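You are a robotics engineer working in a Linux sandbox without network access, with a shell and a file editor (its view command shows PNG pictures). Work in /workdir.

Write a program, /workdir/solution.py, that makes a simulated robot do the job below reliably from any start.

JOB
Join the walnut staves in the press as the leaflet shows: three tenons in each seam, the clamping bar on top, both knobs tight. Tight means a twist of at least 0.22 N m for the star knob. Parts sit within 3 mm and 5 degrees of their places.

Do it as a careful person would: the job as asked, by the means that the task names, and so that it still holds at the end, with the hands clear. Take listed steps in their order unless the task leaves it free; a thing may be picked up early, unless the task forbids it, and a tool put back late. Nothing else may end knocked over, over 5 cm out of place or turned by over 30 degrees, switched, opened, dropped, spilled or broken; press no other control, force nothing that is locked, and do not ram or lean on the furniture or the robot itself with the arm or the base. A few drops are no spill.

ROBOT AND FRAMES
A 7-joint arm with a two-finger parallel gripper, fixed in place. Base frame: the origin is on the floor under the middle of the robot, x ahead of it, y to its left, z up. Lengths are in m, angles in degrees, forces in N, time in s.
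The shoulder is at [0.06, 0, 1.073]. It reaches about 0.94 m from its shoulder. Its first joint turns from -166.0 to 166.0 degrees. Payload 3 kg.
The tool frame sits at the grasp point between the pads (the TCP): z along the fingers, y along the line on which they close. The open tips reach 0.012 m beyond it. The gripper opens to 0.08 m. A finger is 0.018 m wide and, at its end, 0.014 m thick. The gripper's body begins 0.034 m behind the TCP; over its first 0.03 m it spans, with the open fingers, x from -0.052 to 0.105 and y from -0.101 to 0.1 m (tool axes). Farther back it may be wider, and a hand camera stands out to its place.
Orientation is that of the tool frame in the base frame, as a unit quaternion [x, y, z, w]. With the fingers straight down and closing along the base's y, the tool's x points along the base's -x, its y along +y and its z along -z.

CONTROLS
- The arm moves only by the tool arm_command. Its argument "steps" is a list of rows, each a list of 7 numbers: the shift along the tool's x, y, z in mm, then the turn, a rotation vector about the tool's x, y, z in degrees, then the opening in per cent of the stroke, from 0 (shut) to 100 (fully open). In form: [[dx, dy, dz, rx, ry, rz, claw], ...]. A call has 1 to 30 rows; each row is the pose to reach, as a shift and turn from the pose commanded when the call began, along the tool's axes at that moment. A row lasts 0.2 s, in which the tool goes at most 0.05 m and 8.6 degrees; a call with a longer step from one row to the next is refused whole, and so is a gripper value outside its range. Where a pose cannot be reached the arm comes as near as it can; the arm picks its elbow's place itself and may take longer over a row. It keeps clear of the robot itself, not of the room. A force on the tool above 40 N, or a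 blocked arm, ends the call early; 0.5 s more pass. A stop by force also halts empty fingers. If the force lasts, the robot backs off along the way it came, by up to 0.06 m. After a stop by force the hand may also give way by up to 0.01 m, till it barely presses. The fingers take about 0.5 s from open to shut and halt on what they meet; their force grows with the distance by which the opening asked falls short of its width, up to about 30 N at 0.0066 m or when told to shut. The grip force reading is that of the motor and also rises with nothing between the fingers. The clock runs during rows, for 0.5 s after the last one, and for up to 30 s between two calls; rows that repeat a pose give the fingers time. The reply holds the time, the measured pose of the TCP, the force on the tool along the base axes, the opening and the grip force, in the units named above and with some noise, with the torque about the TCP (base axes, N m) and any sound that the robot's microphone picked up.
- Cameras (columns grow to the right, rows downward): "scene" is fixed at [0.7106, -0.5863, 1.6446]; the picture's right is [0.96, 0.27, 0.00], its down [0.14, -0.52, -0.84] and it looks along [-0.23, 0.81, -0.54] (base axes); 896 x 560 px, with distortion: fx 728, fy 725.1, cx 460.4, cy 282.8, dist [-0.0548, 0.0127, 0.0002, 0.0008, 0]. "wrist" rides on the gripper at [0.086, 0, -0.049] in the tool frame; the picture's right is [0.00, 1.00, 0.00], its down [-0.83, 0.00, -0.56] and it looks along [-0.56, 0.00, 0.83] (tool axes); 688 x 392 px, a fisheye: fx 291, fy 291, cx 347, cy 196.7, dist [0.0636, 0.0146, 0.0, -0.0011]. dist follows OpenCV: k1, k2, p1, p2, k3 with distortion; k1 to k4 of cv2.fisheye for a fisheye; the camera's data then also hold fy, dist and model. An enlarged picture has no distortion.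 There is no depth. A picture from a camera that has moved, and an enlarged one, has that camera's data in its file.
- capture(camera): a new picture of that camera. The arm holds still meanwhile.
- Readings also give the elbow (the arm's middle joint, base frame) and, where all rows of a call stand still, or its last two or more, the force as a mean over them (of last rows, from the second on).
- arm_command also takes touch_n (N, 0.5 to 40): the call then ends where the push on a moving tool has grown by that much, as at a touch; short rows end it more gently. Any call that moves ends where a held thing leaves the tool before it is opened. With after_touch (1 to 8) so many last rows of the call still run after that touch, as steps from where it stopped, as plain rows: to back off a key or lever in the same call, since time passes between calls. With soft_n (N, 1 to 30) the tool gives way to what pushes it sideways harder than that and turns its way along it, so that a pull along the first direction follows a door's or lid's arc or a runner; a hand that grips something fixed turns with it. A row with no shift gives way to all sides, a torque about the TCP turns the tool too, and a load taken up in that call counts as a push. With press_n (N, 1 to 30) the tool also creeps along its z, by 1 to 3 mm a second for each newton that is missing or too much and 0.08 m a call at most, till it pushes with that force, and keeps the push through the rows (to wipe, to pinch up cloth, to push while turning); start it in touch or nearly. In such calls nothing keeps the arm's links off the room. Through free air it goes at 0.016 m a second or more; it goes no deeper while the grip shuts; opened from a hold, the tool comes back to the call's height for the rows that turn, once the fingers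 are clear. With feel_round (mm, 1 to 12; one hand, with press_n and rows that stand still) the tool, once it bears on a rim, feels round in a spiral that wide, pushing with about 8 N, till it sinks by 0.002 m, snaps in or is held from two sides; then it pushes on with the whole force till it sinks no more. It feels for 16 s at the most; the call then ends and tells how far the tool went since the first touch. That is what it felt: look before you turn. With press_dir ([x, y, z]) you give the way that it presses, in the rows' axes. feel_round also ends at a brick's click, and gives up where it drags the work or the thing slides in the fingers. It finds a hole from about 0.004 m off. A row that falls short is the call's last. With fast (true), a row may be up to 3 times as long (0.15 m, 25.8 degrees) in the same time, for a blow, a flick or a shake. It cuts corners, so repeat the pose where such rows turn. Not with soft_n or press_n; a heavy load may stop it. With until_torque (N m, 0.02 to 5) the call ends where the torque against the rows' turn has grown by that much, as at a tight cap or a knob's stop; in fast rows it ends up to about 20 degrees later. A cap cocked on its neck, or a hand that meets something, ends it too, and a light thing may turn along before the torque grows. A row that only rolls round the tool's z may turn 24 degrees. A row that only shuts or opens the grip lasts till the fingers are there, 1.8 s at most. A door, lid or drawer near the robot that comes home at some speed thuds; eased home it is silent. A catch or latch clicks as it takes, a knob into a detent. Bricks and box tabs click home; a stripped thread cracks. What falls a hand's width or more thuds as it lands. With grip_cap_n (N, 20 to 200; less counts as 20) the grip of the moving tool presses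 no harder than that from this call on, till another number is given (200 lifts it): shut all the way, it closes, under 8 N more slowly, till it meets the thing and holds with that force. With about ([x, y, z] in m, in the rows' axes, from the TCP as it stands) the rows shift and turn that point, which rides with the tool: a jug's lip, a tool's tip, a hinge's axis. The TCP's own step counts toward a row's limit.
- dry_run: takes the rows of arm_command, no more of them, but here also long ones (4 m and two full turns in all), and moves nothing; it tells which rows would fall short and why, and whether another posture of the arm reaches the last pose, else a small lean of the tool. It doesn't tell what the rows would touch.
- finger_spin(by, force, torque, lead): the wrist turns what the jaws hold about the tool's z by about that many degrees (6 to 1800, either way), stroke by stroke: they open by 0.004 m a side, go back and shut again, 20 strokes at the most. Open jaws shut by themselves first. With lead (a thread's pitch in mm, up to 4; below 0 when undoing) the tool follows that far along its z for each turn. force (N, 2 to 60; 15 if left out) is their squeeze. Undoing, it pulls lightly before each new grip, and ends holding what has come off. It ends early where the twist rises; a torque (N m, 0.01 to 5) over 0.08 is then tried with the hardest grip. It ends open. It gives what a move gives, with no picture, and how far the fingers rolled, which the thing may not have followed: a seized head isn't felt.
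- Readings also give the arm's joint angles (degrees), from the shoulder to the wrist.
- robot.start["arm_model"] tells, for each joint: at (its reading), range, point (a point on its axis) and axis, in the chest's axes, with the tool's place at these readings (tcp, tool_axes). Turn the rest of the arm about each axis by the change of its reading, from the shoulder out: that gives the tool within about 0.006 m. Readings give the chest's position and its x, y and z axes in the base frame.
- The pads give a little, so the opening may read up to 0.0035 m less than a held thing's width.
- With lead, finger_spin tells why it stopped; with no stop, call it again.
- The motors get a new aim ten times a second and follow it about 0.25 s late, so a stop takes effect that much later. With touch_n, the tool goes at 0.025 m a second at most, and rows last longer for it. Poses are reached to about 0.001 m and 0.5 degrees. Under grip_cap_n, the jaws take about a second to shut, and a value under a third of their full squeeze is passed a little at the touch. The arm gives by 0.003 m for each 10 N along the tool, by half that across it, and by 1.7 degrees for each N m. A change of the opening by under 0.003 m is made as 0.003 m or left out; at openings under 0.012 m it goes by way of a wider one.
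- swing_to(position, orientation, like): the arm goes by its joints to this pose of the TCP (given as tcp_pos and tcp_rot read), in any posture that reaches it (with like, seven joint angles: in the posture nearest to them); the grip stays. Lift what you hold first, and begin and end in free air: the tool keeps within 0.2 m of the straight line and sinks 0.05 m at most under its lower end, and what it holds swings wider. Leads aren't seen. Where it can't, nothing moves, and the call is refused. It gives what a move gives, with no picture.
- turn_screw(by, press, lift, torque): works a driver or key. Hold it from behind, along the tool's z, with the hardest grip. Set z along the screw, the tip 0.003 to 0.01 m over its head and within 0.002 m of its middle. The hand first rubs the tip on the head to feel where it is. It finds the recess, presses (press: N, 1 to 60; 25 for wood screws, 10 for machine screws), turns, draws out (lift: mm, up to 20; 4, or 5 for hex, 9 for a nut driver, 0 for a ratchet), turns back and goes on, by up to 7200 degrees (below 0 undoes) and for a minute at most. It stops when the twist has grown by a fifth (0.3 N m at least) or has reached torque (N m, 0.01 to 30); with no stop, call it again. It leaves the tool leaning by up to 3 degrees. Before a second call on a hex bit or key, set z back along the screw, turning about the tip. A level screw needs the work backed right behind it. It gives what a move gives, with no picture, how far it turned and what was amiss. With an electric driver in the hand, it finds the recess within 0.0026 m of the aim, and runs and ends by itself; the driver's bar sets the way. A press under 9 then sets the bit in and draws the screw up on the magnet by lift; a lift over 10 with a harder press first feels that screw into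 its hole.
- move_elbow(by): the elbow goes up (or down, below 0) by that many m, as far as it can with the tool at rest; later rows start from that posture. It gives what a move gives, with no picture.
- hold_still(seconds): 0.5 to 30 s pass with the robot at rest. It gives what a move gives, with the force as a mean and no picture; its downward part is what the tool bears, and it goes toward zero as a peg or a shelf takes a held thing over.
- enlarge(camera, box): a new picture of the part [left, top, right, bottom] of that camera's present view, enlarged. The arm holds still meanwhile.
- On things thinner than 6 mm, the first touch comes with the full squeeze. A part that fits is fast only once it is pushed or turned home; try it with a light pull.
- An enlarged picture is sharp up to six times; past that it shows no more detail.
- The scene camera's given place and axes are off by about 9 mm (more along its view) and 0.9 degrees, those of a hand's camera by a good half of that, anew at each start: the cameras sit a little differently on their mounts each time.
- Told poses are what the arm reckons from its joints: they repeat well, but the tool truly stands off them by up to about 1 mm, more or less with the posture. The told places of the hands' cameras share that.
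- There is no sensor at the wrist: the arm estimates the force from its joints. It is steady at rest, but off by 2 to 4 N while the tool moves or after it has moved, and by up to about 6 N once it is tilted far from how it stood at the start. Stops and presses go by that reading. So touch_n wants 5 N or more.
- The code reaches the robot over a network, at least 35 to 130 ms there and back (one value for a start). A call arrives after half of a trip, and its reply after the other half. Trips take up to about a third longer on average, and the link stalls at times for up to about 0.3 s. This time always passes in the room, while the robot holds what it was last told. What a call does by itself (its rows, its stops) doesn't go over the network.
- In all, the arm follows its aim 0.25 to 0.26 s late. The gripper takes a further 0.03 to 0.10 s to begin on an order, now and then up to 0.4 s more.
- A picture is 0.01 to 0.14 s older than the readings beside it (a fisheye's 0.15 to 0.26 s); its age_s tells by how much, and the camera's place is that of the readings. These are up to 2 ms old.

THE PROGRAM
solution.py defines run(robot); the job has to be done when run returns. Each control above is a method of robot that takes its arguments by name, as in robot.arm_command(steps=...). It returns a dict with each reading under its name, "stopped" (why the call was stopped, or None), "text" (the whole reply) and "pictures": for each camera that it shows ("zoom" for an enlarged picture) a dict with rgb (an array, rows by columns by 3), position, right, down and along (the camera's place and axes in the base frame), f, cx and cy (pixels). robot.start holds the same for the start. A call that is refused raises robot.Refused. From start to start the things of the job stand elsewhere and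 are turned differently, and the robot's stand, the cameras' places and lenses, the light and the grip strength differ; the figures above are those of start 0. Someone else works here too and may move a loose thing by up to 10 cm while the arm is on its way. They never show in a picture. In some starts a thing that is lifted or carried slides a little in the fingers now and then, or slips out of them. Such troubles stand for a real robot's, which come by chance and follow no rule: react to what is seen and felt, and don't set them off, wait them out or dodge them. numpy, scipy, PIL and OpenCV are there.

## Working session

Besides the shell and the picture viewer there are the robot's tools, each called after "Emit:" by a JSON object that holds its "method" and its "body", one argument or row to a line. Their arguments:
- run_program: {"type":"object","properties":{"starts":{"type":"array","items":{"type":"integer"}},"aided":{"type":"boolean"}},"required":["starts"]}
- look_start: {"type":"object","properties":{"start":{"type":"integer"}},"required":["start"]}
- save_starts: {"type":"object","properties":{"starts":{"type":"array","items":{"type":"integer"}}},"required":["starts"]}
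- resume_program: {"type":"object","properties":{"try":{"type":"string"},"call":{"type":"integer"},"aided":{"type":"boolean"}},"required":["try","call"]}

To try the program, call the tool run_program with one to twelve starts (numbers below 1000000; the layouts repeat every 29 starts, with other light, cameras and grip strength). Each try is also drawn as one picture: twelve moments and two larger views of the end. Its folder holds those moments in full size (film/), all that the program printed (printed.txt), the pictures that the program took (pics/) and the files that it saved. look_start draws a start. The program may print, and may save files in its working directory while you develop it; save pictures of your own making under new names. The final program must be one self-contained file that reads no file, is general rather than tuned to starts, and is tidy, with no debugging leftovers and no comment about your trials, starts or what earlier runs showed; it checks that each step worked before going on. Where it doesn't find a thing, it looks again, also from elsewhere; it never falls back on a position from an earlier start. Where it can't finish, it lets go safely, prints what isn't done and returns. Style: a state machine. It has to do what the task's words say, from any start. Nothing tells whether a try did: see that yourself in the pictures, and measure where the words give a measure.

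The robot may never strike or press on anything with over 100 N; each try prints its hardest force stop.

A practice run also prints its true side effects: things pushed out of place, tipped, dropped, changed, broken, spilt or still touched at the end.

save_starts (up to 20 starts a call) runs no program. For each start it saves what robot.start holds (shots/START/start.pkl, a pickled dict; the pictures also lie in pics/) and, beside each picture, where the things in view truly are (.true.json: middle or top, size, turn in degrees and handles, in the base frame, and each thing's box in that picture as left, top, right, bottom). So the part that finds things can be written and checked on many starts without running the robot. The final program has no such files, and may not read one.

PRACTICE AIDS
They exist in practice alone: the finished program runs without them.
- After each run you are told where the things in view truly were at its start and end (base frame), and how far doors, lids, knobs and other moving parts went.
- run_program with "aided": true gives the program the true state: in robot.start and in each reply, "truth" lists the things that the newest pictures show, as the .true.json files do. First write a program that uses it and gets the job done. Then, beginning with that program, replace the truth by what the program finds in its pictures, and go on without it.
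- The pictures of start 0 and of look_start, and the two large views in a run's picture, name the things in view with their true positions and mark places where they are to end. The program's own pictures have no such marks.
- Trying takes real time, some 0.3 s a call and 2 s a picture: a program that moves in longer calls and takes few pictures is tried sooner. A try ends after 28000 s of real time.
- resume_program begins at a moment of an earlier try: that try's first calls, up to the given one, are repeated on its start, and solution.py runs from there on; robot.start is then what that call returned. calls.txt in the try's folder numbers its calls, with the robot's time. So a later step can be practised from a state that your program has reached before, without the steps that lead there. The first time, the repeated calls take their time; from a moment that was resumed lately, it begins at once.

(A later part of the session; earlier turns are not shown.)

Emit:
{"method": "run_program", "body": {
  "starts": [18,20,21,23,24,25,27,3]
}}

```text
start 18: the program ran to its end; ended at 1250 s after 500 calls; force stops 0; side effects: none; picture: runs/020_start18/film.png
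truly, at the start (base frame, m): outer walnut stave middle [0.469, 0.316, 0.768], turned -174.0 degrees; small loose tenon middle [0.454, -0.292, 0.772], turned -107.0 degrees; small loose tenon middle [0.5, -0.305, 0.772], turned -107.0 degrees; small loose tenon middle [0.546, -0.319, 0.772], turned -107.0 degrees; inner walnut stave middle [0.5, 0.49, 0.768], turned 156.0 degrees; small loose tenon middle [0.441, -0.332, 0.772], turned -107.0 degrees; small loose tenon middle [0.487, -0.346, 0.772], turned -107.0 degrees; small loose tenon middle [0.533, -0.36, 0.772], turned -107.0 degrees; inner walnut stave middle [0.538, -0.19, 0.768], turned -6.0 degrees; small loose tenon middle [0.429, -0.372, 0.772], turned -107.0 degrees; small loose tenon middle [0.475, -0.386, 0.772], turned -107.0 degrees; small loose tenon middle [0.521, -0.4, 0.772], turned -107.0 degrees; outer walnut stave middle [0.507, 0.388, 0.768], turned 0.0 degrees; maple clamping bar middle [0.464, 0.075, 0.751], turned -88.0 degrees; star knob middle [0.396, 0.246, 0.751], turned -51.0 degrees; star knob middle [0.373, 0.104, 0.751], turned -113.0 degrees
truly, at the end (base frame, m): outer walnut stave middle [0.562, 0.059, 0.786], turned 90.0 degrees; inner walnut stave middle [0.563, 0.059, 0.898], turned 90.0 degrees; inner walnut stave middle [0.563, 0.059, 0.842], turned -90.0 degrees; outer walnut stave middle [0.563, 0.06, 0.954], turned -90.0 degrees; maple clamping bar middle [0.562, 0.059, 0.993], turned 90.0 degrees; star knob middle [0.562, 0.234, 1.015], turned 18.0 degrees; star knob middle [0.562, -0.114, 1.015], turned -108.0 degrees
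The panel is joined and both knobs are tight.
real 1154s, of that in calls 1097s, 500 calls
sim time 1249.5

start 20: the program ran to its end; ended at 1226 s after 481 calls; force stops 0; side effects: none; picture: runs/020_start20/film.png
truly, at the start (base frame, m): outer walnut stave middle [0.158, 0.68, 0.768], turned 50.0 degrees; small loose tenon middle [0.609, 0.266, 0.772], turned -67.0 degrees; small loose tenon middle [0.654, 0.285, 0.772], turned -67.0 degrees; small loose tenon middle [0.698, 0.303, 0.772], turned -67.0 degrees; inner walnut stave middle [0.006, 0.796, 0.768], turned 40.0 degrees; small loose tenon middle [0.625, 0.228, 0.772], turned -67.0 degrees; small loose tenon middle [0.67, 0.246, 0.772], turned -67.0 degrees; small loose tenon middle [0.714, 0.265, 0.772], turned -67.0 degrees; inner walnut stave middle [0.496, 0.274, 0.768], turned -138.0 degrees; small loose tenon middle [0.642, 0.189, 0.772], turned -67.0 degrees; small loose tenon middle [0.686, 0.207, 0.772], turned -67.0 degrees; small loose tenon middle [0.73, 0.226, 0.772], turned -67.0 degrees; outer walnut stave middle [0.061, 0.698, 0.768], turned 51.0 degrees; maple clamping bar middle [0.288, 0.447, 0.751], turned -48.0 degrees; star knob middle [0.124, 0.433, 0.751], turned 161.0 degrees; star knob middle [0.25, 0.33, 0.751], turned 104.0 degrees
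truly, at the end (base frame, m): outer walnut stave middle [0.355, 0.51, 0.786], turned -45.0 degrees; inner walnut stave middle [0.355, 0.511, 0.898], turned -45.0 degrees; inner walnut stave middle [0.355, 0.511, 0.842], turned 135.0 degrees; outer walnut stave middle [0.356, 0.51, 0.954], turned -45.0 degrees; maple clamping bar middle [0.356, 0.511, 0.993], turned -45.0 degrees; star knob middle [0.232, 0.634, 1.015], turned -135.0 degrees; star knob middle [0.478, 0.387, 1.015], turned 69.0 degrees
The panel is joined and both knobs are tight.
real 1088s, of that in calls 1019s, 481 calls
sim time 1225.8

start 21: the program ran to its end; ended at 999 s after 504 calls; force stops 0; side effects: none; picture: runs/020_start21/film.png
truly, at the start (base frame, m): outer walnut stave middle [0.555, 0.265, 0.768], turned 170.0 degrees; small loose tenon middle [0.61, -0.297, 0.772], turned -103.0 degrees; small loose tenon middle [0.657, -0.308, 0.772], turned -103.0 degrees; small loose tenon middle [0.703, -0.319, 0.772], turned -103.0 degrees; inner walnut stave middle [0.591, 0.507, 0.768], turned -164.0 degrees; small loose tenon middle [0.6, -0.338, 0.772], turned -103.0 degrees; small loose tenon middle [0.647, -0.349, 0.772], turned -103.0 degrees; small loose tenon middle [0.694, -0.36, 0.772], turned -103.0 degrees; inner walnut stave middle [0.583, -0.231, 0.768], turned -1.0 degrees; small loose tenon middle [0.59, -0.378, 0.772], turned -103.0 degrees; small loose tenon middle [0.637, -0.39, 0.772], turned -103.0 degrees; small loose tenon middle [0.684, -0.401, 0.772], turned -103.0 degrees; outer walnut stave middle [0.549, 0.367, 0.768], turned -3.0 degrees; maple clamping bar middle [0.511, -0.004, 0.751], turned -86.0 degrees; star knob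 middle [0.435, 0.053, 0.751], turned 138.0 degrees; star knob middle [0.44, -0.143, 0.751], turned 73.0 degrees
truly, at the end (base frame, m): outer walnut stave middle [0.612, 0.01, 0.786], turned 90.0 degrees; inner walnut stave middle [0.613, 0.011, 0.898], turned 90.0 degrees; inner walnut stave middle [0.613, 0.012, 0.842], turned 90.0 degrees; outer walnut stave middle [0.613, 0.01, 0.954], turned -90.0 degrees; maple clamping bar middle [0.899, -0.111, 0.756], turned -99.0 degrees; star knob middle [0.435, 0.053, 0.751], turned 138.0 degrees; star knob middle [0.44, -0.143, 0.751], turned 73.0 degrees; tenon holder middle [0.647, -0.349, 0.752], turned -103.0 degrees; extractor switch middle [0.613, -0.74, 0.991], turned to -25.0 degrees (shut -25.0, open 25.0)
truly, parts that move: extractor switch turns from -25 (shut) to 25 (open) degrees: -25 at the start, -25 to -25 on the way, -25 at the end
Trouble in state seat: the tenon does not go down into its seat
Trouble in state seat: the tenon does not go down into its seat
Trouble in state carry: the arm was stopped: stopped in row 3: the held thing left the tool; the commanded pose is now the measured one
Trouble in state choose: no bar is within the hand's reach
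Trouble in state choose: no bar is within the hand's reach
Trouble in state choose: no bar is within the hand's reach
stopped on purpose
real 948s, of that in calls 868s, 504 calls
sim time 998.9

start 23: the program ran to its end; ended at 1326 s after 569 calls; force stops 0; side effects: none; picture: runs/020_start23/film.png
truly, at the start (base frame, m): outer walnut stave middle [0.229, 0.719, 0.768], turned 44.0 degrees; small loose tenon middle [0.697, 0.243, 0.772], turned -35.0 degrees; small loose tenon middle [0.724, 0.283, 0.772], turned -35.0 degrees; small loose tenon middle [0.751, 0.322, 0.772], turned -35.0 degrees; inner walnut stave middle [0.094, 0.833, 0.768], turned -172.0 degrees; small loose tenon middle [0.731, 0.219, 0.772], turned -35.0 degrees; small loose tenon middle [0.759, 0.259, 0.772], turned -35.0 degrees; small loose tenon middle [0.786, 0.298, 0.772], turned -35.0 degrees; inner walnut stave middle [0.682, 0.369, 0.768], turned -131.0 degrees; small loose tenon middle [0.766, 0.196, 0.772], turned -35.0 degrees; small loose tenon middle [0.793, 0.235, 0.772], turned -35.0 degrees; small loose tenon middle [0.82, 0.274, 0.772], turned -35.0 degrees; outer walnut stave middle [0.189, 0.74, 0.768], turned 45.0 degrees; maple clamping bar middle [0.385, 0.462, 0.751], turned 137.0 degrees; star knob middle [0.486, 0.688, 0.751], turned 64.0 degrees; star knob middle [0.55, 0.198, 0.751], turned 75.0 degrees
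truly, at the end (base frame, m): outer walnut stave middle [0.461, 0.546, 0.786], turned -45.0 degrees; inner walnut stave middle [0.462, 0.546, 0.898], turned 135.0 degrees; inner walnut stave middle [0.461, 0.546, 0.842], turned 135.0 degrees; outer walnut stave middle [0.462, 0.546, 0.954], turned -45.0 degrees; maple clamping bar middle [0.461, 0.546, 0.993], turned 135.0 degrees; star knob middle [0.338, 0.669, 1.015], turned -89.0 degrees; star knob middle [0.584, 0.423, 1.015], turned 54.0 degrees
Trouble in state carry: the arm was stopped: stopped in row 3: the held thing left the tool; the commanded pose is now the measured one
The panel is joined and both knobs are tight.
real 1224s, of that in calls 1149s, 569 calls
sim time 1326.0

start 24: the program ran to its end; ended at 1285 s after 527 calls; force stops 0; side effects: none; picture: runs/020_start24/film.png
truly, at the start (base frame, m): outer walnut stave middle [0.385, 0.603, 0.768], turned -36.0 degrees; small loose tenon middle [0.485, 0.212, 0.772], turned -44.0 degrees; small loose tenon middle [0.518, 0.246, 0.772], turned -44.0 degrees; small loose tenon middle [0.551, 0.281, 0.772], turned -44.0 degrees; inner walnut stave middle [-0.008, 0.805, 0.768], turned -145.0 degrees; small loose tenon middle [0.515, 0.182, 0.772], turned -44.0 degrees; small loose tenon middle [0.548, 0.217, 0.772], turned -44.0 degrees; small loose tenon middle [0.582, 0.251, 0.772], turned -44.0 degrees; inner walnut stave middle [0.565, 0.375, 0.768], turned 47.0 degrees; small loose tenon middle [0.545, 0.153, 0.772], turned -44.0 degrees; small loose tenon middle [0.578, 0.188, 0.772], turned -44.0 degrees; small loose tenon middle [0.612, 0.222, 0.772], turned -44.0 degrees; outer walnut stave middle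 [0.108, 0.762, 0.768], turned 54.0 degrees; maple clamping bar middle [0.28, 0.42, 0.751], turned -43.0 degrees; star knob middle [0.066, 0.547, 0.751], turned -179.0 degrees; star knob middle [0.699, 0.38, 0.751], turned 125.0 degrees
truly, at the end (base frame, m): outer walnut stave middle [0.354, 0.511, 0.786], turned -45.0 degrees; inner walnut stave middle [0.355, 0.511, 0.898], turned 135.0 degrees; inner walnut stave middle [0.355, 0.511, 0.842], turned -45.0 degrees; outer walnut stave middle [0.355, 0.511, 0.954], turned -46.0 degrees; maple clamping bar middle [0.355, 0.511, 0.993], turned -45.0 degrees; star knob middle [0.478, 0.388, 1.015], turned -154.0 degrees; star knob middle [0.232, 0.634, 1.015], turned 121.0 degrees
The panel is joined and both knobs are tight.
real 1188s, of that in calls 1125s, 527 calls
sim time 1284.5

start 25: the program ran to its end; ended at 1224 s after 494 calls; force stops 0; side effects: none; picture: runs/020_start25/film.png
truly, at the start (base frame, m): outer walnut stave middle [0.158, 0.604, 0.768], turned 44.0 degrees; small loose tenon middle [0.531, 0.147, 0.772], turned -60.0 degrees; small loose tenon middle [0.572, 0.172, 0.772], turned -60.0 degrees; small loose tenon middle [0.614, 0.196, 0.772], turned -60.0 degrees; inner walnut stave middle [0.033, 0.814, 0.768], turned -164.0 degrees; small loose tenon middle [0.552, 0.111, 0.772], turned -60.0 degrees; small loose tenon middle [0.593, 0.135, 0.772], turned -60.0 degrees; small loose tenon middle [0.635, 0.16, 0.772], turned -60.0 degrees; inner walnut stave middle [0.594, 0.438, 0.768], turned 102.0 degrees; small loose tenon middle [0.573, 0.075, 0.772], turned -60.0 degrees; small loose tenon middle [0.615, 0.099, 0.772], turned -60.0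 degrees; small loose tenon middle [0.656, 0.124, 0.772], turned -60.0 degrees; outer walnut stave middle [0.123, 0.66, 0.768], turned 36.0 degrees; maple clamping bar middle [0.326, 0.39, 0.751], turned -45.0 degrees; star knob middle [0.202, 0.417, 0.751], turned -10.0 degrees; star knob middle [0.34, 0.26, 0.751], turned 92.0 degrees
truly, at the end (base frame, m): outer walnut stave middle [0.39, 0.475, 0.786], turned -45.0 degrees; inner walnut stave middle [0.391, 0.476, 0.898], turned 135.0 degrees; inner walnut stave middle [0.391, 0.475, 0.842], turned 135.0 degrees; outer walnut stave middle [0.391, 0.476, 0.954], turned -45.0 degrees; maple clamping bar middle [0.39, 0.476, 0.993], turned 135.0 degrees; star knob middle [0.267, 0.598, 1.015], turned 105.0 degrees; star knob middle [0.513, 0.352, 1.015], turned 42.0 degrees
The panel is joined and both knobs are tight.
real 1131s, of that in calls 1072s, 494 calls
sim time 1223.5

start 27: the program ran to its end; ended at 1214 s after 513 calls; force stops 0; side effects: none; picture: runs/020_start27/film.png
truly, at the start (base frame, m): outer walnut stave middle [0.226, 0.653, 0.768], turned 50.0 degrees; small loose tenon middle [0.539, 0.164, 0.772], turned -69.0 degrees; small loose tenon middle [0.584, 0.181, 0.772], turned -69.0 degrees; small loose tenon middle [0.629, 0.198, 0.772], turned -69.0 degrees; inner walnut stave middle [0.043, 0.847, 0.768], turned 20.0 degrees; small loose tenon middle [0.554, 0.124, 0.772], turned -69.0 degrees; small loose tenon middle [0.599, 0.142, 0.772], turned -69.0 degrees; small loose tenon middle [0.644, 0.159, 0.772], turned -69.0 degrees; inner walnut stave middle [0.459, 0.611, 0.768], turned 144.0 degrees; small loose tenon middle [0.57, 0.085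, 0.772], turned -69.0 degrees; small loose tenon middle [0.614, 0.102, 0.772], turned -69.0 degrees; small loose tenon middle [0.659, 0.12, 0.772], turned -69.0 degrees; outer walnut stave middle [0.147, 0.678, 0.768], turned 40.0 degrees; maple clamping bar middle [0.4, 0.41, 0.751], turned -46.0 degrees; star knob middle [0.349, 0.35, 0.751], turned -124.0 degrees; star knob middle [0.258, 0.403, 0.751], turned 131.0 degrees
truly, at the end (base frame, m): outer walnut stave middle [0.425, 0.511, 0.786], turned -45.0 degrees; inner walnut stave middle [0.426, 0.51, 0.898], turned -45.0 degrees; inner walnut stave middle [0.426, 0.51, 0.842], turned 135.0 degrees; outer walnut stave middle [0.426, 0.51, 0.954], turned -45.0 degrees; maple clamping bar middle [0.425, 0.51, 0.993], turned 135.0 degrees; star knob middle [0.303, 0.634, 1.015], turned -84.0 degrees; star knob middle [0.549, 0.388, 1.015], turned 121.0 degrees
The panel is joined and both knobs are tight.
real 1139s, of that in calls 1067s, 513 calls
sim time 1214.3

start 3: the program ran to its end; ended at 1396 s after 587 calls; force stops 0; side effects: none; picture: runs/020_start3/film.png
truly, at the start (base frame, m): outer walnut stave middle [0.156, 0.672, 0.768], turned 44.0 degrees; small loose tenon middle [0.592, 0.225, 0.772], turned -49.0 degrees; small loose tenon middle [0.628, 0.257, 0.772], turned -49.0 degrees; small loose tenon middle [0.664, 0.289, 0.772], turned -49.0 degrees; inner walnut stave middle [0.027, 0.822, 0.768], turned 46.0 degrees; small loose tenon middle [0.62, 0.194, 0.772], turned -49.0 degrees; small loose tenon middle [0.656, 0.226, 0.772], turned -49.0 degrees; small loose tenon middle [0.692, 0.257, 0.772], turned -49.0 degrees; inner walnut stave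 middle [0.597, 0.347, 0.768], turned 53.0 degrees; small loose tenon middle [0.648, 0.162, 0.772], turned -49.0 degrees; small loose tenon middle [0.684, 0.194, 0.772], turned -49.0 degrees; small loose tenon middle [0.72, 0.226, 0.772], turned -49.0 degrees; outer walnut stave middle [0.094, 0.742, 0.768], turned 43.0 degrees; maple clamping bar middle [0.29, 0.473, 0.751], turned -44.0 degrees; star knob middle [0.332, 0.736, 0.751], turned 84.0 degrees; star knob middle [0.269, 0.401, 0.751], turned 20.0 degrees
truly, at the end (base frame, m): outer walnut stave middle [0.39, 0.546, 0.786], turned -45.0 degrees; inner walnut stave middle [0.391, 0.546, 0.898], turned -45.0 degrees; inner walnut stave middle [0.391, 0.545, 0.842], turned 135.0 degrees; outer walnut stave middle [0.39, 0.546, 0.954], turned -45.0 degrees; maple clamping bar middle [0.391, 0.545, 0.993], turned -45.0 degrees; star knob middle [0.513, 0.423, 1.015], turned 87.0 degrees; star knob middle [0.267, 0.669, 1.015], turned 65.0 degrees
Trouble in state lift: the arm was stopped: stopped in row 5: the held thing left the tool; the commanded pose is now the measured one
The panel is joined and both knobs are tight.
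real 1281s, of that in calls 1200s, 587 calls
sim time 1396.2
```

```bash
cd /workdir; cat dev/lg; grep -n -E "TROUBLE|stop:|errand" runs/020_start21/log.txt | cut -c1-260 | tail -50
```

```text
#!/bin/bash
# lg run [from-call] [to-call] [grep]: compact log
f=$(ls -d /workdir/runs/$1* | head -1)/log.txt
awk -v a=${2:-0} -v b=${3:-99999} '{n=substr($1,2)+0; if ($0 !~ /^\[[0-9]/ || (n>=a && n<=b)) print}' $f | sed 's/np.float64//g; s/  */ /g; s/\[ /[/g; s/ \]/]/g; s/-0\.\([] ]\)/0\1/g; s/\.\([] ]\)/\1/g' | grep -E "${4:-.}" | cut -c1-${W:-190}
19:[53 96s]     errand carry bar at [  13.9 -101.     3.8    0.    -0.1    4. ] o0 d7 p0 l0 open46 sw0/0 cost0.0 -> [120. 190.   4.   0.   0.   0.]
30:[64 133s]       stop: stopped in row 14: the force on the tool changed by as much as was asked; the commanded pose now lies on the row's line, as far along as the tool got heard: None F [-1.3, 2.4, -0.4] w 0.0318 at [120.6 191.4  -2.2]
33:[66 137s]     errand seat first outer stave at [-254.9  -57.4   37.7   -0.    -0.    79.8] o0 d16 p0 l0 open38 sw0/0 cost0.0 -> [ 0.  0. 56.  0.  0.  0.]
45:[79 173s]       stop: stopped in row 12: the force on the tool changed by as much as was asked; the commanded pose now lies on the row's line, as far along as the tool got heard: None F [-0.9, 0.3, -2.2] w 0.0241 at [ 0.2  0.5 40.2]
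50:[82 176s]     errand seat tenon at [410.1  71.4  34.9  -0.   -0.  166.6] o0 d4 p0 l0 open22 sw0/0 cost0.0 -> [-100.     0.    75.2    0.     0.     0. ]
62:[96 213s]       stop: stopped in row 12: the force on the tool changed by as much as was asked; the commanded pose now lies on the row's line, as far along as the tool got heard: None F [-1.1, 1.4, -1.8] w 0.0074 at [-99.1   0.3  71.8]
67:[99 217s]     errand seat tenon at [398.4  26.4  34.9  -0.   -0.  166.7] o0 d4 p0 l0 open22 sw0/0 cost0.0 -> [ -0.    0.   75.2   0.    0.  180. ]
79:[112 249s]       stop: stopped in row 12: the force on the tool changed by as much as was asked; the commanded pose now lies on the row's line, as far along as the tool got heard: None F [-2.4, 0.7, 0.4] w 0.0074 at [-2.8  0.6 71.8]
84:[118 258s]     errand seat tenon at [387.3 -20.3  34.8  -0.   -0.  166.5] o0 d4 p0 l0 open22 sw0/0 cost0.0 -> [100.   -0.   75.2   0.    0.  180. ]
96:[130 286s]       stop: stopped in row 11: the force on the tool changed by as much as was asked; the commanded pose now lies on the row's line, as far along as the tool got heard: None F [-0.7, 0.6, 0.7] w 0.0074 at [99.3  0.  71.2]
111:[156 329s]     errand seat inner stave at [241.2 -29.2  37.9  -0.1  -0.1  89. ] o-18 d16 p0 l0 open38 sw0/0 cost0.5 -> [ -0.   0. 112.   0.   0. 180.]
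127:[172 364s]     errand seat tenon at [369.3  81.4  35.   -0.1  -0.1 166.8] o0 d4 p0 l0 open22 sw0/0 cost0.0 -> [-100.    -0.   131.2    0.     0.     0. ]
139:[186 401s]       stop: stopped in row 11: the force on the tool changed by as much as was asked; the commanded pose now lies on the row's line, as far along as the tool got heard: None F [-1.9, 2.6, 0.1] w 0.0074 at [-97.9  -0.  130.8]
144:[189 404s]     errand seat tenon at [357.7  36.   35.   -0.1  -0.1 166.4] o0 d4 p0 l0 open22 sw25/0 cost0.0 -> [ -0.    0.  131.2   0.    0.  180. ]
160:[211 447s]     errand seat tenon at [346.5 -10.3  34.9  -0.1  -0.1 166.4] o0 d4 p0 l0 open22 sw25/0 cost0.0 -> [100.    0.  131.2   0.    0.  180. ]
172:[229 481s]       stop: stopped in row 12: the force on the tool changed by as much as was asked; the commanded pose now lies on the row's line, as far along as the tool got heard: None F [-1.3, 0.9, -0.1] w 0.0074 at [ 99.1   1.2 133. ]
186:[252 518s]     errand seat inner stave at [-497.5  -20.7   36.6    0.2    0.   105.6] o0 d16 p0 l0 open38 sw0/0 cost0.0 -> [  0.   0. 168.   0.   0.   0.]
202:[272 563s]     errand seat tenon at [328.6  90.9  35.6  -0.2  -0.2 166.2] o0 d4 p0 l0 open22 sw70/0 cost0.0 -> [-100.     0.   187.2    0.     0.     0. ]
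218:[304 622s]     errand seat tenon at [317.1  46.3  35.5  -0.2  -0.2 166.6] o0 d4 p0 l0 open22 sw50/0 cost0.0 -> [  0.   -0.  187.2   0.    0.  180. ]
230:[328 666s]       stop: stopped in row 10: the force on the tool changed by as much as was asked; the commanded pose now lies on the row's line, as far along as the tool got heard: None F [-0.7, 2.1, 0.8] w 0.0074 at [ -2.4  -0.3 190.4]
234:[330 686s] TROUBLE seat the tenon does not go down into its seat
243:[337 696s]       stop: stopped in row 8: the force on the tool changed by as much as was asked; the commanded pose now lies on the row's line, as far along as the tool got heard: None F [0.2, 1.8, 1.8] w 0.0074 at [ -4.7   1.6 208. ]
246:[339 704s]       stop: stopped in row 5: it sank and bears again, or is held from two sides; the commanded pose is now the measured one heard: None F [-1.6, 0.9, 0.5] w 0.0074 at [ -8.3   0.8 195.5]
248:[339 704s] TROUBLE seat the tenon does not go down into its seat
257:[346 715s]       stop: stopped in row 12: the force on the tool changed by as much as was asked; the commanded pose now lies on the row's line, as far along as the tool got heard: None F [-1.1, -0.3, 1.6] w 0.0074 at [ -4.6   1.5 187.6]
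262:[349 718s]     errand seat tenon at [305.5  -0.6  35.3  -0.2  -0.2 166.4] o0 d4 p0 l0 open22 sw25/0 cost0.0 -> [100.    0.  187.2   0.    0.  180. ]
274:[367 751s]       stop: stopped in row 8: the force on the tool changed by as much as was asked; the commanded pose now lies on the row's line, as far along as the tool got heard: None F [-0.7, 2.2, 0.7] w 0.0074 at [ 98.6   2.3 205.9]
288:[391 792s]     errand seat last outer stave at [-356.4  -63.    37.5    0.3   -0.1   87.3] o0 d16 p0 l0 open38 sw0/0 cost0.0 -> [ -0.  -0. 224.   0.   0.   0.]
300:[412 836s]       stop: stopped in row 8: the force on the tool changed by as much as was asked; the commanded pose now lies on the row's line, as far along as the tool got heard: None F [-1.6, -0.1, -2.2] w 0.0241 at [  0.5   0.5 224.7]
306:[416 844s]     errand seat bar at [119.2 191.    4.1   0.2  -0.1  -0.1] o0 d7 p0 l0 open46 sw-25/0 cost0.0 -> [ -0.   0. 246.   0.   0.   0.]
315:[433 872s]       stop: stopped in row 3: the held thing left the tool; the commanded pose is now the measured one heard: None F [-0.7, 0.6, 0.0] w 0.0 at [121.3 191.  139. ]
316:[433 872s] TROUBLE carry the arm was stopped: stopped in row 3: the held thing left the tool; the commanded pose is now the measured one
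327:[460 919s]     errand None
328:[460 919s] TROUBLE choose no bar is within the hand's reach
339:[482 959s]     errand None
340:[482 959s] TROUBLE choose no bar is within the hand's reach
351:[504 999s]     errand None
352:[504 999s] TROUBLE choose no bar is within the hand's reach
```

View /workdir/runs/020_start21/film.png

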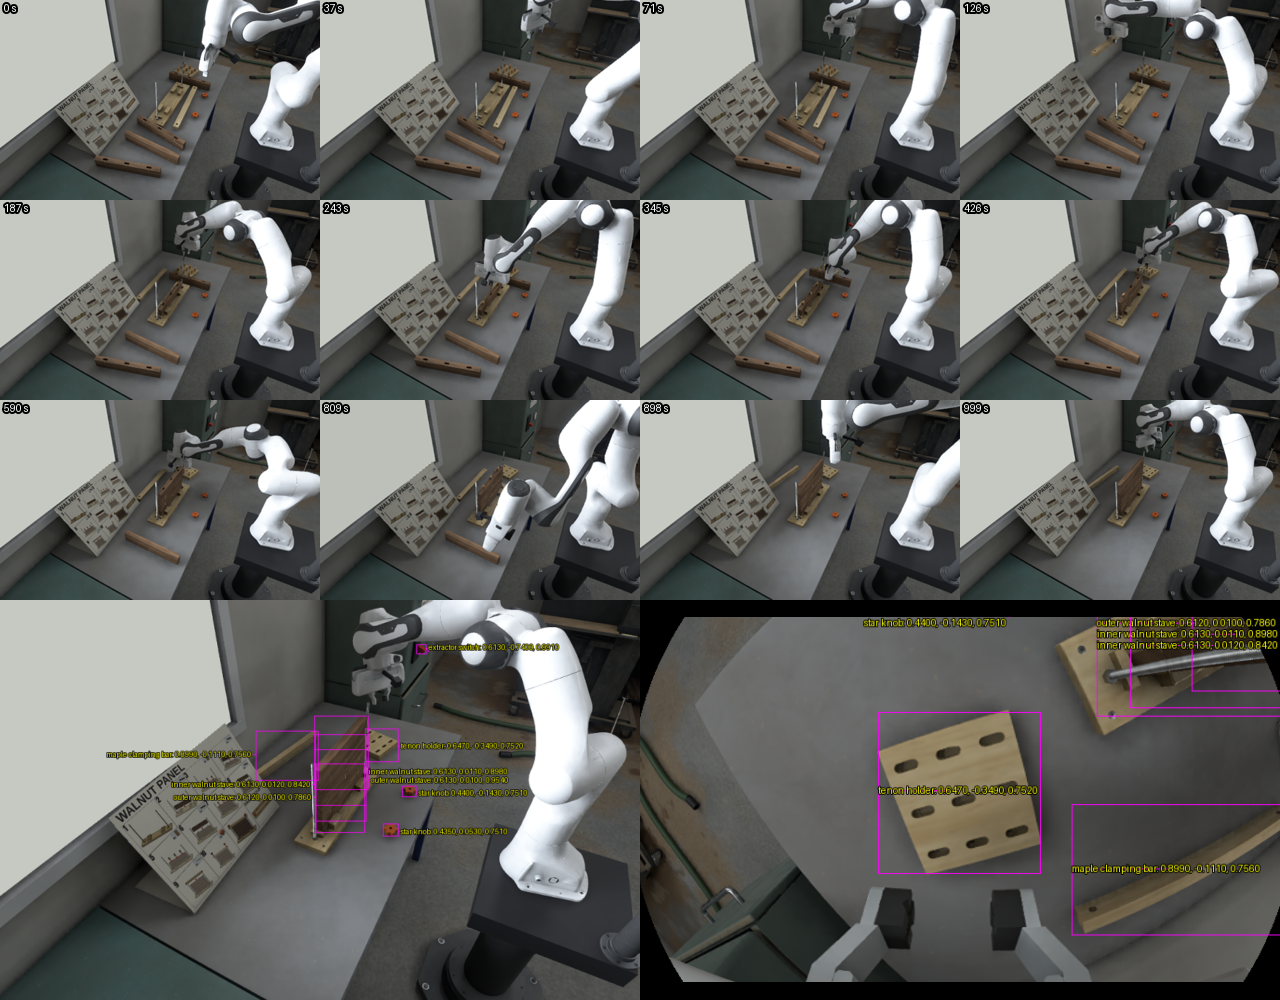

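```bash
cd /workdir; for r in 020_start23 020_start3/; do n=$(grep TROUBLE runs/$r/log.txt | head -1 | sed 's/^\[\([0-9]*\).*/\1/'); echo == $r $n; dev/lg ${r%/} $((n-10)) $((n+75)) | grep -v stock | head -70; done
```

```text
== 020_start23 196
[189 363s] confirm True [280.3 31.9 37.2 0.1 0.1 93.6] 1.0
[189 363s] grasp
[190 368s] touch [-0.7 0.2 0.3 -0.2 -0.2 0.3] F [2.0, -0.2, 0.9] w 0.0384
[191 370s] lift
[192 372s] check_load
[193 372s] load True [0.09 0.24 -0.07 0.15 -0.11 0.03] [1 99] w 0.0239
[193 372s] carry
[196 375s] stop: stopped in row 3: the held thing left the tool; the commanded pose is now the measured one heard: None F [1.0, 0.7, 1.1] w 0.0 at [280.1 49.7 167]
[196 375s] TROUBLE carry the arm was stopped: stopped in row 3: the held thing left the tool; the commanded pose is now the measured one
[196 375s] recover
[198 380s] touch [-0.4 0.6 0.6 0 0 0] F [0.3, -0.7, -0.6] w 0.01
[198 380s] survey
[220 409s] leaflet [-333 168.4 -15 61.9 -0.1 -1]
[224 422s] ticks [0.62 0.7 0.75]
[227 427s] rack [412.9 7.5 6.7 0.1 -0.2 10.1] [(0.9), (0.89), (0.84), (0.88), (0.83), (0.88)]
[227 427s] cpu 6s
[227 427s] choose
[227 427s] errand seat inner stave at [297.5 41.9 37 0.1 -0.1 87.2] o0 d16 p0 l0 open38 sw50/0 cost0.0 -> [0 0 112 0 0 0]
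[227 427s] approach
[232 437s] confirm True [296.9 42.8 37.7 0 -0.1 87.1] 1.0
[232 437s] grasp
[233 443s] touch [0.6 -0.4 0.3 0.1 -0.3 -0.2] F [0.8, 0.3, 0.9] w 0.038
[234 444s] lift
[235 446s] check_load
[236 446s] load True [-1.05 0.36 -0.33 -0.42 -0.17 -0.23] [1 85] w 0.0239
[236 446s] carry
[244 462s] aim
[245 462s] load True [-0.72 0.32 -0.23 -0.22 -0.03 -0.15] [0.99 84] w 0.0239
[245 462s] seat
[247 466s] touch [0.3 0.1 -2.7 0 -0.3 0.1] F [0.4, -2.2, 4.0] w 0.0239
[249 470s] check_seat
[250 470s] built [0.2 0.1 111.4 -0.3 0.1 -0.1] True 1.0
[250 470s] choose
[250 470s] errand seat tenon at [363.4 47.2 34.7 0.1 -0.2 10.2] o0 d4 p0 l0 open22 sw0/0 cost0.0 -> [-100 0 131.2 0 0 0]
[250 470s] approach
[253 478s] confirm True [364.1 48.2 34.6 0.1 -0.2 10.4] 0.97
[253 478s] grasp
[254 482s] touch [0.4 0.1 0.2 -0.3 -0.3 -0.1] F [2.0, 1.1, -1.2] w 0.0218
[255 484s] lift
[256 485s] check_load
[257 485s] load True [-1.47 0.26 -1.37 0.08 -0.16 0.27] [1 68] w 0.0074
[257 485s] carry
[260 494s] aim
[261 494s] load True [-1.16 0.25 -1.2 -0.41 -0.13 0.15] [0.97 68] w 0.0074
[261 494s] seat
[263 499s] touch [-0.7 -0.9 -3.4 -0.1 0.2 0.4] F [2.4, -0.8, 6.2] w 0.0074
[265 503s] check_seat
[266 503s] built [-100 0.7 131.6 -0.4 0 -0.2] True 0.99
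[266 503s] choose
[266 503s] errand seat tenon at [422.1 -38.5 34.6 0.1 -0.2 10.2] o0 d4 p0 l0 open22 sw0/0 cost0.0 -> [0 0 131.2 0 0 0]
[266 503s] approach
[269 511s] confirm True [422.7 -38.8 34.6 0.1 -0.2 10.2] 0.96
[269 511s] grasp
[270 515s] touch [0 0.5 -0.5 0.3 -0.2 -0.1] F [0.8, 2.0, 2.4] w 0.0215
[271 516s] lift
== 020_start3/ 71
[68 125s] confirm True [-177.1 93.2 5.1 0 0 9.1] 1.0
[68 125s] grasp
[69 130s] touch [0 -0.4 -0.1 0.4 0.1 0] F [-0.5, 2.1, -0.8] w 0.0541
[70 131s] lift
[71 132s] stop: stopped in row 5: the held thing left the tool; the commanded pose is now the measured one heard: None F [-0.9, 0.8, -3.5] w 0.0 at [-177.5 92.9 36.7]
[71 132s] TROUBLE lift the arm was stopped: stopped in row 5: the held thing left the tool; the commanded pose is now the measured one
[71 132s] recover
[73 137s] touch [-0.6 -0.2 0.6 0 0 0] F [0.2, 0.2, -3.9] w 0.0099
[73 137s] survey
[100 171s] leaflet [-360.9 156.8 -11.4 59.4 -0.1 -1]
[103 178s] rack [414.2 -38.4 7.1 -0.2 -0.1 176.4] [(0.92), (0.82), (0.9), (0.8), (0.85), (0.95), (0.81), (0.84), (0.82)]
[103 178s] choose
[103 178s] errand carry knob at [-185.2 99.8 5 0 0 9.6] o0 d-1 p22 l13 open52 sw25/0 cost8.8 -> [-120 -170 4.9 0 0 0]
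[103 178s] cpu 7s
[103 178s] approach
[111 202s] confirm True [-186.5 99.9 5.2 0 0 9.7] 1.0
[111 202s] grasp
[112 206s] touch [0.6 0.5 -0.3 -0.3 0.1 0.1] F [-0.9, 0.0, -0.5] w 0.0525
[113 207s] lift
[114 209s] check_load
[115 209s] load False [-0.4 -0.6 -0.51 -0.11 0.2 0.21] [0.18 174] w 0.0378
[115 209s] carry
[124 226s] set_down
[125 226s] load False [-0.4 -0.6 -0.51 -0.11 0.2 0.21] [0.36 170] w 0.0371
[126 232s] stop: stopped in row 13: the force on the tool changed by as much as was asked; the commanded pose now lies on the row's line, as far along as the tool got heard: None F [-0.3, 1.
[126 232s] touch [2.6 0.1 -6.7 -0.1 -0.2 -0.2] F [-0.3, 1.4, 0.4] w 0.0371
[128 236s] choose
[128 236s] errand carry bar at [-18.1 -122.4 4.2 -0.3 0.2 -178.7] o36 d7 p0 l0 open46 sw0/0 cost1.0 -> [280 -170 4 0 0 180]
[128 236s] approach
[131 244s] confirm True [-16.3 -122.5 4.4 -0.3 0.2 -178.8] 1.0
[131 244s] grasp
[132 250s] touch [0.4 -0.6 0.2 0.1 0.3 0] F [0.3, 0.8, 0.1] w 0.0461
[133 251s] lift
[134 253s] check_load
[135 253s] load True [0.38 0.04 -1.24 0.11 -0.25 -0.11] [1 58] w 0.032
[135 253s] carry
[137 259s] set_down
[138 259s] load True [0.38 0.06 -1.26 0.12 -0.25 -0.12] [1 58] w 0.032
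[139 262s] stop: stopped in row 14: the force on the tool changed by as much as was asked; the commanded pose now lies on the row's line, as far along as the tool got heard: None F [1.4, 0.1
[139 262s] touch [0.2 -0.6 -3.1 0.1 -0.1 0] F [1.4, 0.1, 0.1] w 0.032
[141 266s] choose
[141 266s] errand seat first outer stave at [-254.8 -76.9 36.6 0.3 0.2 88.9] o0 d16 p0 l0 open38 sw0/0 cost0.0 -> [0 0 56 0 0 0]
[141 266s] approach
[144 275s] confirm True [-255.2 -77.1 37.4 0.2 0.3 88.8] 1.0
[144 275s] grasp
[145 280s] touch [-0.3 0.6 -0.7 0.1 0 0.1] F [0.0, 0.2, -1.5] w 0.0378
[146 282s] lift
```

```bash
cd /workdir; dev/lg 020_start21 304 350;  dev/lg 020_start21 416 460; grep -h "left the tool" runs/0*/log.txt | grep stop: | cut -c1-220
```

```text
[304 622s] built [-99.1 -0.6 187.3 0 -0.2 0] True 0.99
[304 622s] choose
[304 622s] errand seat tenon at [317.1 46.3 35.5 -0.2 -0.2 166.6] o0 d4 p0 l0 open22 sw50/0 cost0.0 -> [0 0 187.2 0 0 180]
[304 622s] approach
[313 639s] confirm True [316.5 45.7 35.3 -0.1 -0.2 166.3] 0.92
[313 639s] grasp
[314 644s] touch [-0.1 -0.2 -0.2 -0.1 0 0] F [-1.4, 0.5, 0.4] w 0.0215
[315 645s] lift
[316 647s] check_load
[317 647s] load True [-0.91 -0.27 -1.48 0.18 -0.2 0.17] [0.98 63] w 0.0074
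[317 647s] carry
[325 662s] aim
[326 662s] load True [-1.38 -1.11 1.84 1.39 -0.89 0.18] [0.82 67] w 0.0074
[326 662s] seat
[328 666s] stop: stopped in row 10: the force on the tool changed by as much as was asked; the commanded pose now lies on the row's line, as far along as the tool got heard: None F [-0.7, 2.
[328 666s] touch [0 0.6 -12.2 -0.3 0.4 0.3] F [-0.7, 2.1, 0.8] w 0.0074
[329 669s] press {'rows': 12} [-0.2 -1.8 9.1 -0.5 -0.4 -0.2] F [-2.6, 0.7, 13.7] w 0.0074
[330 686s] press {'feel_round': 3} [3.2 -1.8 7.3 -0.2 0.1 -1.1] F [-3.6, -1.9, 8.0] w 0.0074
[330 686s] TROUBLE seat the tenon does not go down into its seat
[330 686s] recover
[331 689s] touch [1.9 -0.5 3.7 0 0 -1] F [-0.2, 0.6, -0.5] w 0.0074
[331 689s] check_load
[332 689s] load True [-3.67 -0.25 -6.26 0.4 -4.95 -0.03] [0.94 66] w 0.0074
[332 689s] carry
[334 692s] aim
[335 692s] load True [-4.03 -0.2 -6.47 0.3 -5.13 -0.03] [0.9 68] w 0.0074
[335 692s] seat
[337 696s] stop: stopped in row 8: the force on the tool changed by as much as was asked; the commanded pose now lies on the row's line, as far along as the tool got heard: None F [0.2, 1.8,
[337 696s] touch [-1.3 0.7 -21.9 0.2 0 -0.3] F [0.2, 1.8, 1.8] w 0.0074
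[338 699s] press {'rows': 12} [2.7 -1.4 16.6 -0.2 0.2 0.4] F [-4.0, 5.4, 14.7] w 0.0074
[339 704s] stop: stopped in row 5: it sank and bears again, or is held from two sides; the commanded pose is now the measured one heard: None F [-1.6, 0.9, 0.5] w 0.0074 at [-8.3 0.8 195.5]
[339 704s] press {'feel_round': 3} [4.3 0.2 6.4 -1 -1.2 0.3] F [-1.6, 0.9, 0.5] w 0.0074
[339 704s] TROUBLE seat the tenon does not go down into its seat
[339 704s] recover
[340 707s] touch [0.2 0.7 -0.1 0.1 -0.2 0] F [-0.7, 0.5, -0.2] w 0.0074
[340 707s] check_load
[341 707s] load True [-3.95 -0.37 -3.05 0.14 -2.18 -0.4] [0.83 60] w 0.0074
[341 707s] carry
[343 710s] aim
[344 710s] load True [-4.19 -0.08 -5.54 -0.27 1.47 -0.3] [0.94 70] w 0.0074
[344 710s] seat
[346 715s] stop: stopped in row 12: the force on the tool changed by as much as was asked; the commanded pose now lies on the row's line, as far along as the tool got heard: None F [-1.1, -0
[346 715s] touch [0.5 0 -2 -0.3 0.3 -0.1] F [-1.1, -0.3, 1.6] w 0.0074
[348 718s] check_seat
[349 718s] built [-1.5 1.7 187.4 -0.1 -0.1 -179.6] True 0.98
[349 718s] choose
[349 718s] errand seat tenon at [305.5 -0.6 35.3 -0.2 -0.2 166.4] o0 d4 p0 l0 open22 sw25/0 cost0.0 -> [100 0 187.2 0 0 180]
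[349 718s] approach
[416 844s] built [-2.9 0.9 222.1 -0.2 0 0.1] True 1.0
[416 844s] choose
[416 844s] errand seat bar at [119.2 191 4.1 0.2 -0.1 -0.1] o0 d7 p0 l0 open46 sw-25/0 cost0.0 -> [0 0 246 0 0 0]
[416 844s] approach
[427 859s] confirm True [119.8 191.1 4 0.2 0.1 -0.1] 1.0
[427 859s] grasp
[428 866s] touch [0.2 0.1 -0.2 -0.3 0.2 0] F [-0.4, 0.4, -0.4] w 0.0459
[429 867s] lift
[430 869s] check_load
[431 869s] load True [-0.15 -0.31 -0.74 0.29 0.1 -0.06] [1 60] w 0.0318
[431 869s] carry
[433 872s] stop: stopped in row 3: the held thing left the tool; the commanded pose is now the measured one heard: None F [-0.7, 0.6, 0.0] w 0.0 at [121.3 191 139]
[433 872s] TROUBLE carry the arm was stopped: stopped in row 3: the held thing left the tool; the commanded pose is now the measured one
[433 872s] recover
[435 876s] touch [0.1 0.1 0 0 0 0] F [-1.3, 1.1, -1.0] w 0.01
[435 876s] survey
[455 905s] leaflet [-300.4 157.1 -10.3 59.5 1.3 2.7]
[455 905s] stock knob [-42.9 -177.1 4.5 0 0 -11.9] 0.78
[455 905s] stock knob [153 -172 5.5 0 0 -17.3] 0.73
[455 905s] stock bar [121.9 292.6 4.7 0 0 170.8] 0.57
[455 905s] stock rack [358.4 34.4 7.6 -0.2 -0.3 166.6] 1.0
[460 919s] rack [358.1 34.4 7.6 -0.2 -0.3 166.6] []
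[460 919s] choose
[460 919s] errand None
[460 919s] TROUBLE choose no bar is within the hand's reach
[460 919s] recover
[16616 16275s]       stop: stopped in row 3: the held thing left the tool; the commanded pose is now the measured one heard: None F [1.6, 2.5, -1.4] w 0.0 at [ 95.3  -0.8 122.5]
[141 274s]       stop: stopped in row 3: the held thing left the tool; the commanded pose is now the measured one heard: None F [0.7, -0.1, -1.6] w 0.0 at [452.3 -87.6 114.1]
[202 401s]       stop: stopped in row 28: the held thing left the tool; the commanded pose is now the measured one heard: thud F [1.7, -0.2, -1.6] w 0.0 at [ 150.5 -136.1  160. ]
[433 872s]       stop: stopped in row 3: the held thing left the tool; the commanded pose is now the measured one heard: None F [-0.7, 0.6, 0.0] w 0.0 at [121.3 191.  139. ]
[196 375s]       stop: stopped in row 3: the held thing left the tool; the commanded pose is now the measured one heard: None F [1.0, 0.7, 1.1] w 0.0 at [280.1  49.7 167. ]
[71 132s]       stop: stopped in row 5: the held thing left the tool; the commanded pose is now the measured one heard: None F [-0.9, 0.8, -3.5] w 0.0 at [-177.5   92.9   36.7]
```

```bash
cd /workdir; python3 - <<'P'
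import cv2,numpy as np
r='runs/020_start21/ov/'
ims=[cv2.imread(r+f'{n}_load.jpg') for n in (317,326,332,335,341,344)]
print([i.shape for i in ims])
ims=[cv2.resize(i,(640,365)) for i in ims]
cv2.imwrite('/tmp/a.png',np.vstack([np.hstack(ims[i:i+2]) for i in (0,2,4)]))
P
grep -h " stock " runs/019*/log.txt runs/020*/log.txt | awk '{k=$4; q=$NF; b=int(q*20)/20; h[k" "b]++} END{for(x in h) print x,h[x]}' | sort | column -c 200; cat dev/snap.py dev/rec.py | head -90
```

```text
[(688, 688, 3), (688, 688, 3), (688, 688, 3), (688, 688, 3), (688, 688, 3), (688, 688, 3)]
"""offline: load a snapshot of a run"""
import sys,os,pickle,glob
sys.path.insert(0,'/workdir/dev')
from dbg import *
KINDS={k.name:k for k in vars(sol).values() if isinstance(k,Kind)}
class Un(pickle.Unpickler):
    def persistent_load(s,i): return None if i=='robot' else KINDS[i[1:]] if i[0]=='K' else KINDS[i[1:]].shape
def snap(run,name): return Un(open(glob.glob(f'/workdir/runs/{run}/snap/{name}*')[0],'rb')).load()[0]
def calls(run): return pickle.load(open(f'/workdir/runs/{run}/rec.pkl','rb'))[1]
def show(run,a,b):
    C=calls(run)
    for i in range(a-1,b):
        n,kw,c=C[i]
        print(i+1,n,{k:(v if k!='steps' else (len(v),np.round(v[-1],1))) for k,v in kw.items() if k not in('orientation','press_dir')},*([c.get('tcp_pos'),c.get('joint angles'),c.get('force'),(c.get('stopped') or '')[:60]] if isinstance(c,dict) else [c]))
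import pickle,glob,os,time,numpy as np,cv2,traceback
class Recorder:
    def __init__(s,robot):
        s._r=robot; s.Refused=robot.Refused; s.start=robot.start; s.calls=[]; s.t0=time.time(); s.tr=0
    def __getattr__(s,name):
        def f(**kw):
            t=time.time()
            if len(s.calls)>1100 or t-s.t0>3600: print('CALL LIMIT'); raise SystemExit
            try: r=getattr(s._r,name)(**kw)
            except s._r.Refused as e:
                s.calls.append((name,kw,('refused',str(e)))); raise
            s.tr+=time.time()-t
            c=dict(r); c['pictures']={k:{a:b for a,b in p.items() if a!='rgb'} for k,p in r.get('pictures',{}).items()}
            s.calls.append((name,kw,c)); return r
        return f
    def save(s):
        pickle.dump((s.start,s.calls),open('rec.pkl','wb'))
        print(f'real {time.time()-s.t0:.0f}s, of that in calls {s.tr:.0f}s, {len(s.calls)} calls')
class End(BaseException): pass
class Replayer:
    class Refused(Exception): pass
    def __init__(s,folder,stop=None):
        s.folder=folder; s.start,s.calls=pickle.load(open(folder+'/rec.pkl','rb')); s.i=0; s.stop=stop
        s.files=[f for f in sorted(glob.glob(folder+'/pics/*.png'),key=lambda f:int(os.path.basename(f).split('_')[0])) if not os.path.basename(f).startswith('000')]
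        n=sum(len(c[2]['pictures']) for c in s.calls if isinstance(c[2],dict)); s.files=s.files[len(s.files)-n:]; s.k=0
    def next(s):
        name,kw,c=s.calls[s.i]; s.i+=1
        if isinstance(c,tuple): return name,kw,c
        c=dict(c); c['pictures']={k:dict(p) for k,p in c['pictures'].items()}
        for p in c['pictures'].values(): p['rgb']=cv2.imread(s.files[s.k])[:,:,::-1].copy(); s.k+=1
        return name,kw,c
    def __getattr__(s,name):
        def f(**kw):
            if s.i>=len(s.calls) or s.i==s.stop: raise End()
            if s.calls[s.i][0]!=name: print('replay diverges at',s.i,name,'recorded',s.calls[s.i][0]); raise End()
            _,_,c=s.next()
            if isinstance(c,tuple): raise s.Refused(c[1])
            return c
        return f
def views_of(folder,mount,calls=None):
    """views of a recording, by call number"""
    import sol
    start,C=pickle.load(open(folder+'/rec.pkl','rb')); V={}
    files=[f for f in sorted(glob.glob(folder+'/pics/*.png'),key=lambda f:int(os.path.basename(f).split('_')[0])) if not os.path.basename(f).startswith('000')]
    n=sum(len(c[2]['pictures']) for c in C if isinstance(c[2],dict)); files=files[len(files)-n:]; k=0
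    arm=sol.Arm.__new__(sol.Arm)
    if 'tcp_pos' in start: arm.note(start)
    for i,(name,kw,c) in enumerate(C,1):
        if isinstance(c,tuple): continue
        if 'tcp_pos' in c: arm.note(c)
        for p in c['pictures'].values():
            if name=='enlarge' and (calls is None or i in calls):
                p=dict(p,rgb=cv2.imread(files[k])[:,:,::-1].copy()); V[i]=sol.View(p,mount,arm.pose,arm.width)
            k+=1
    return V
def run_with(robot,fn):
    r=Recorder(robot)
    try: fn(r)
    except Exception: traceback.print_exc(file=__import__('sys').stdout)
    finally: r.save()bash: column: command not found
```

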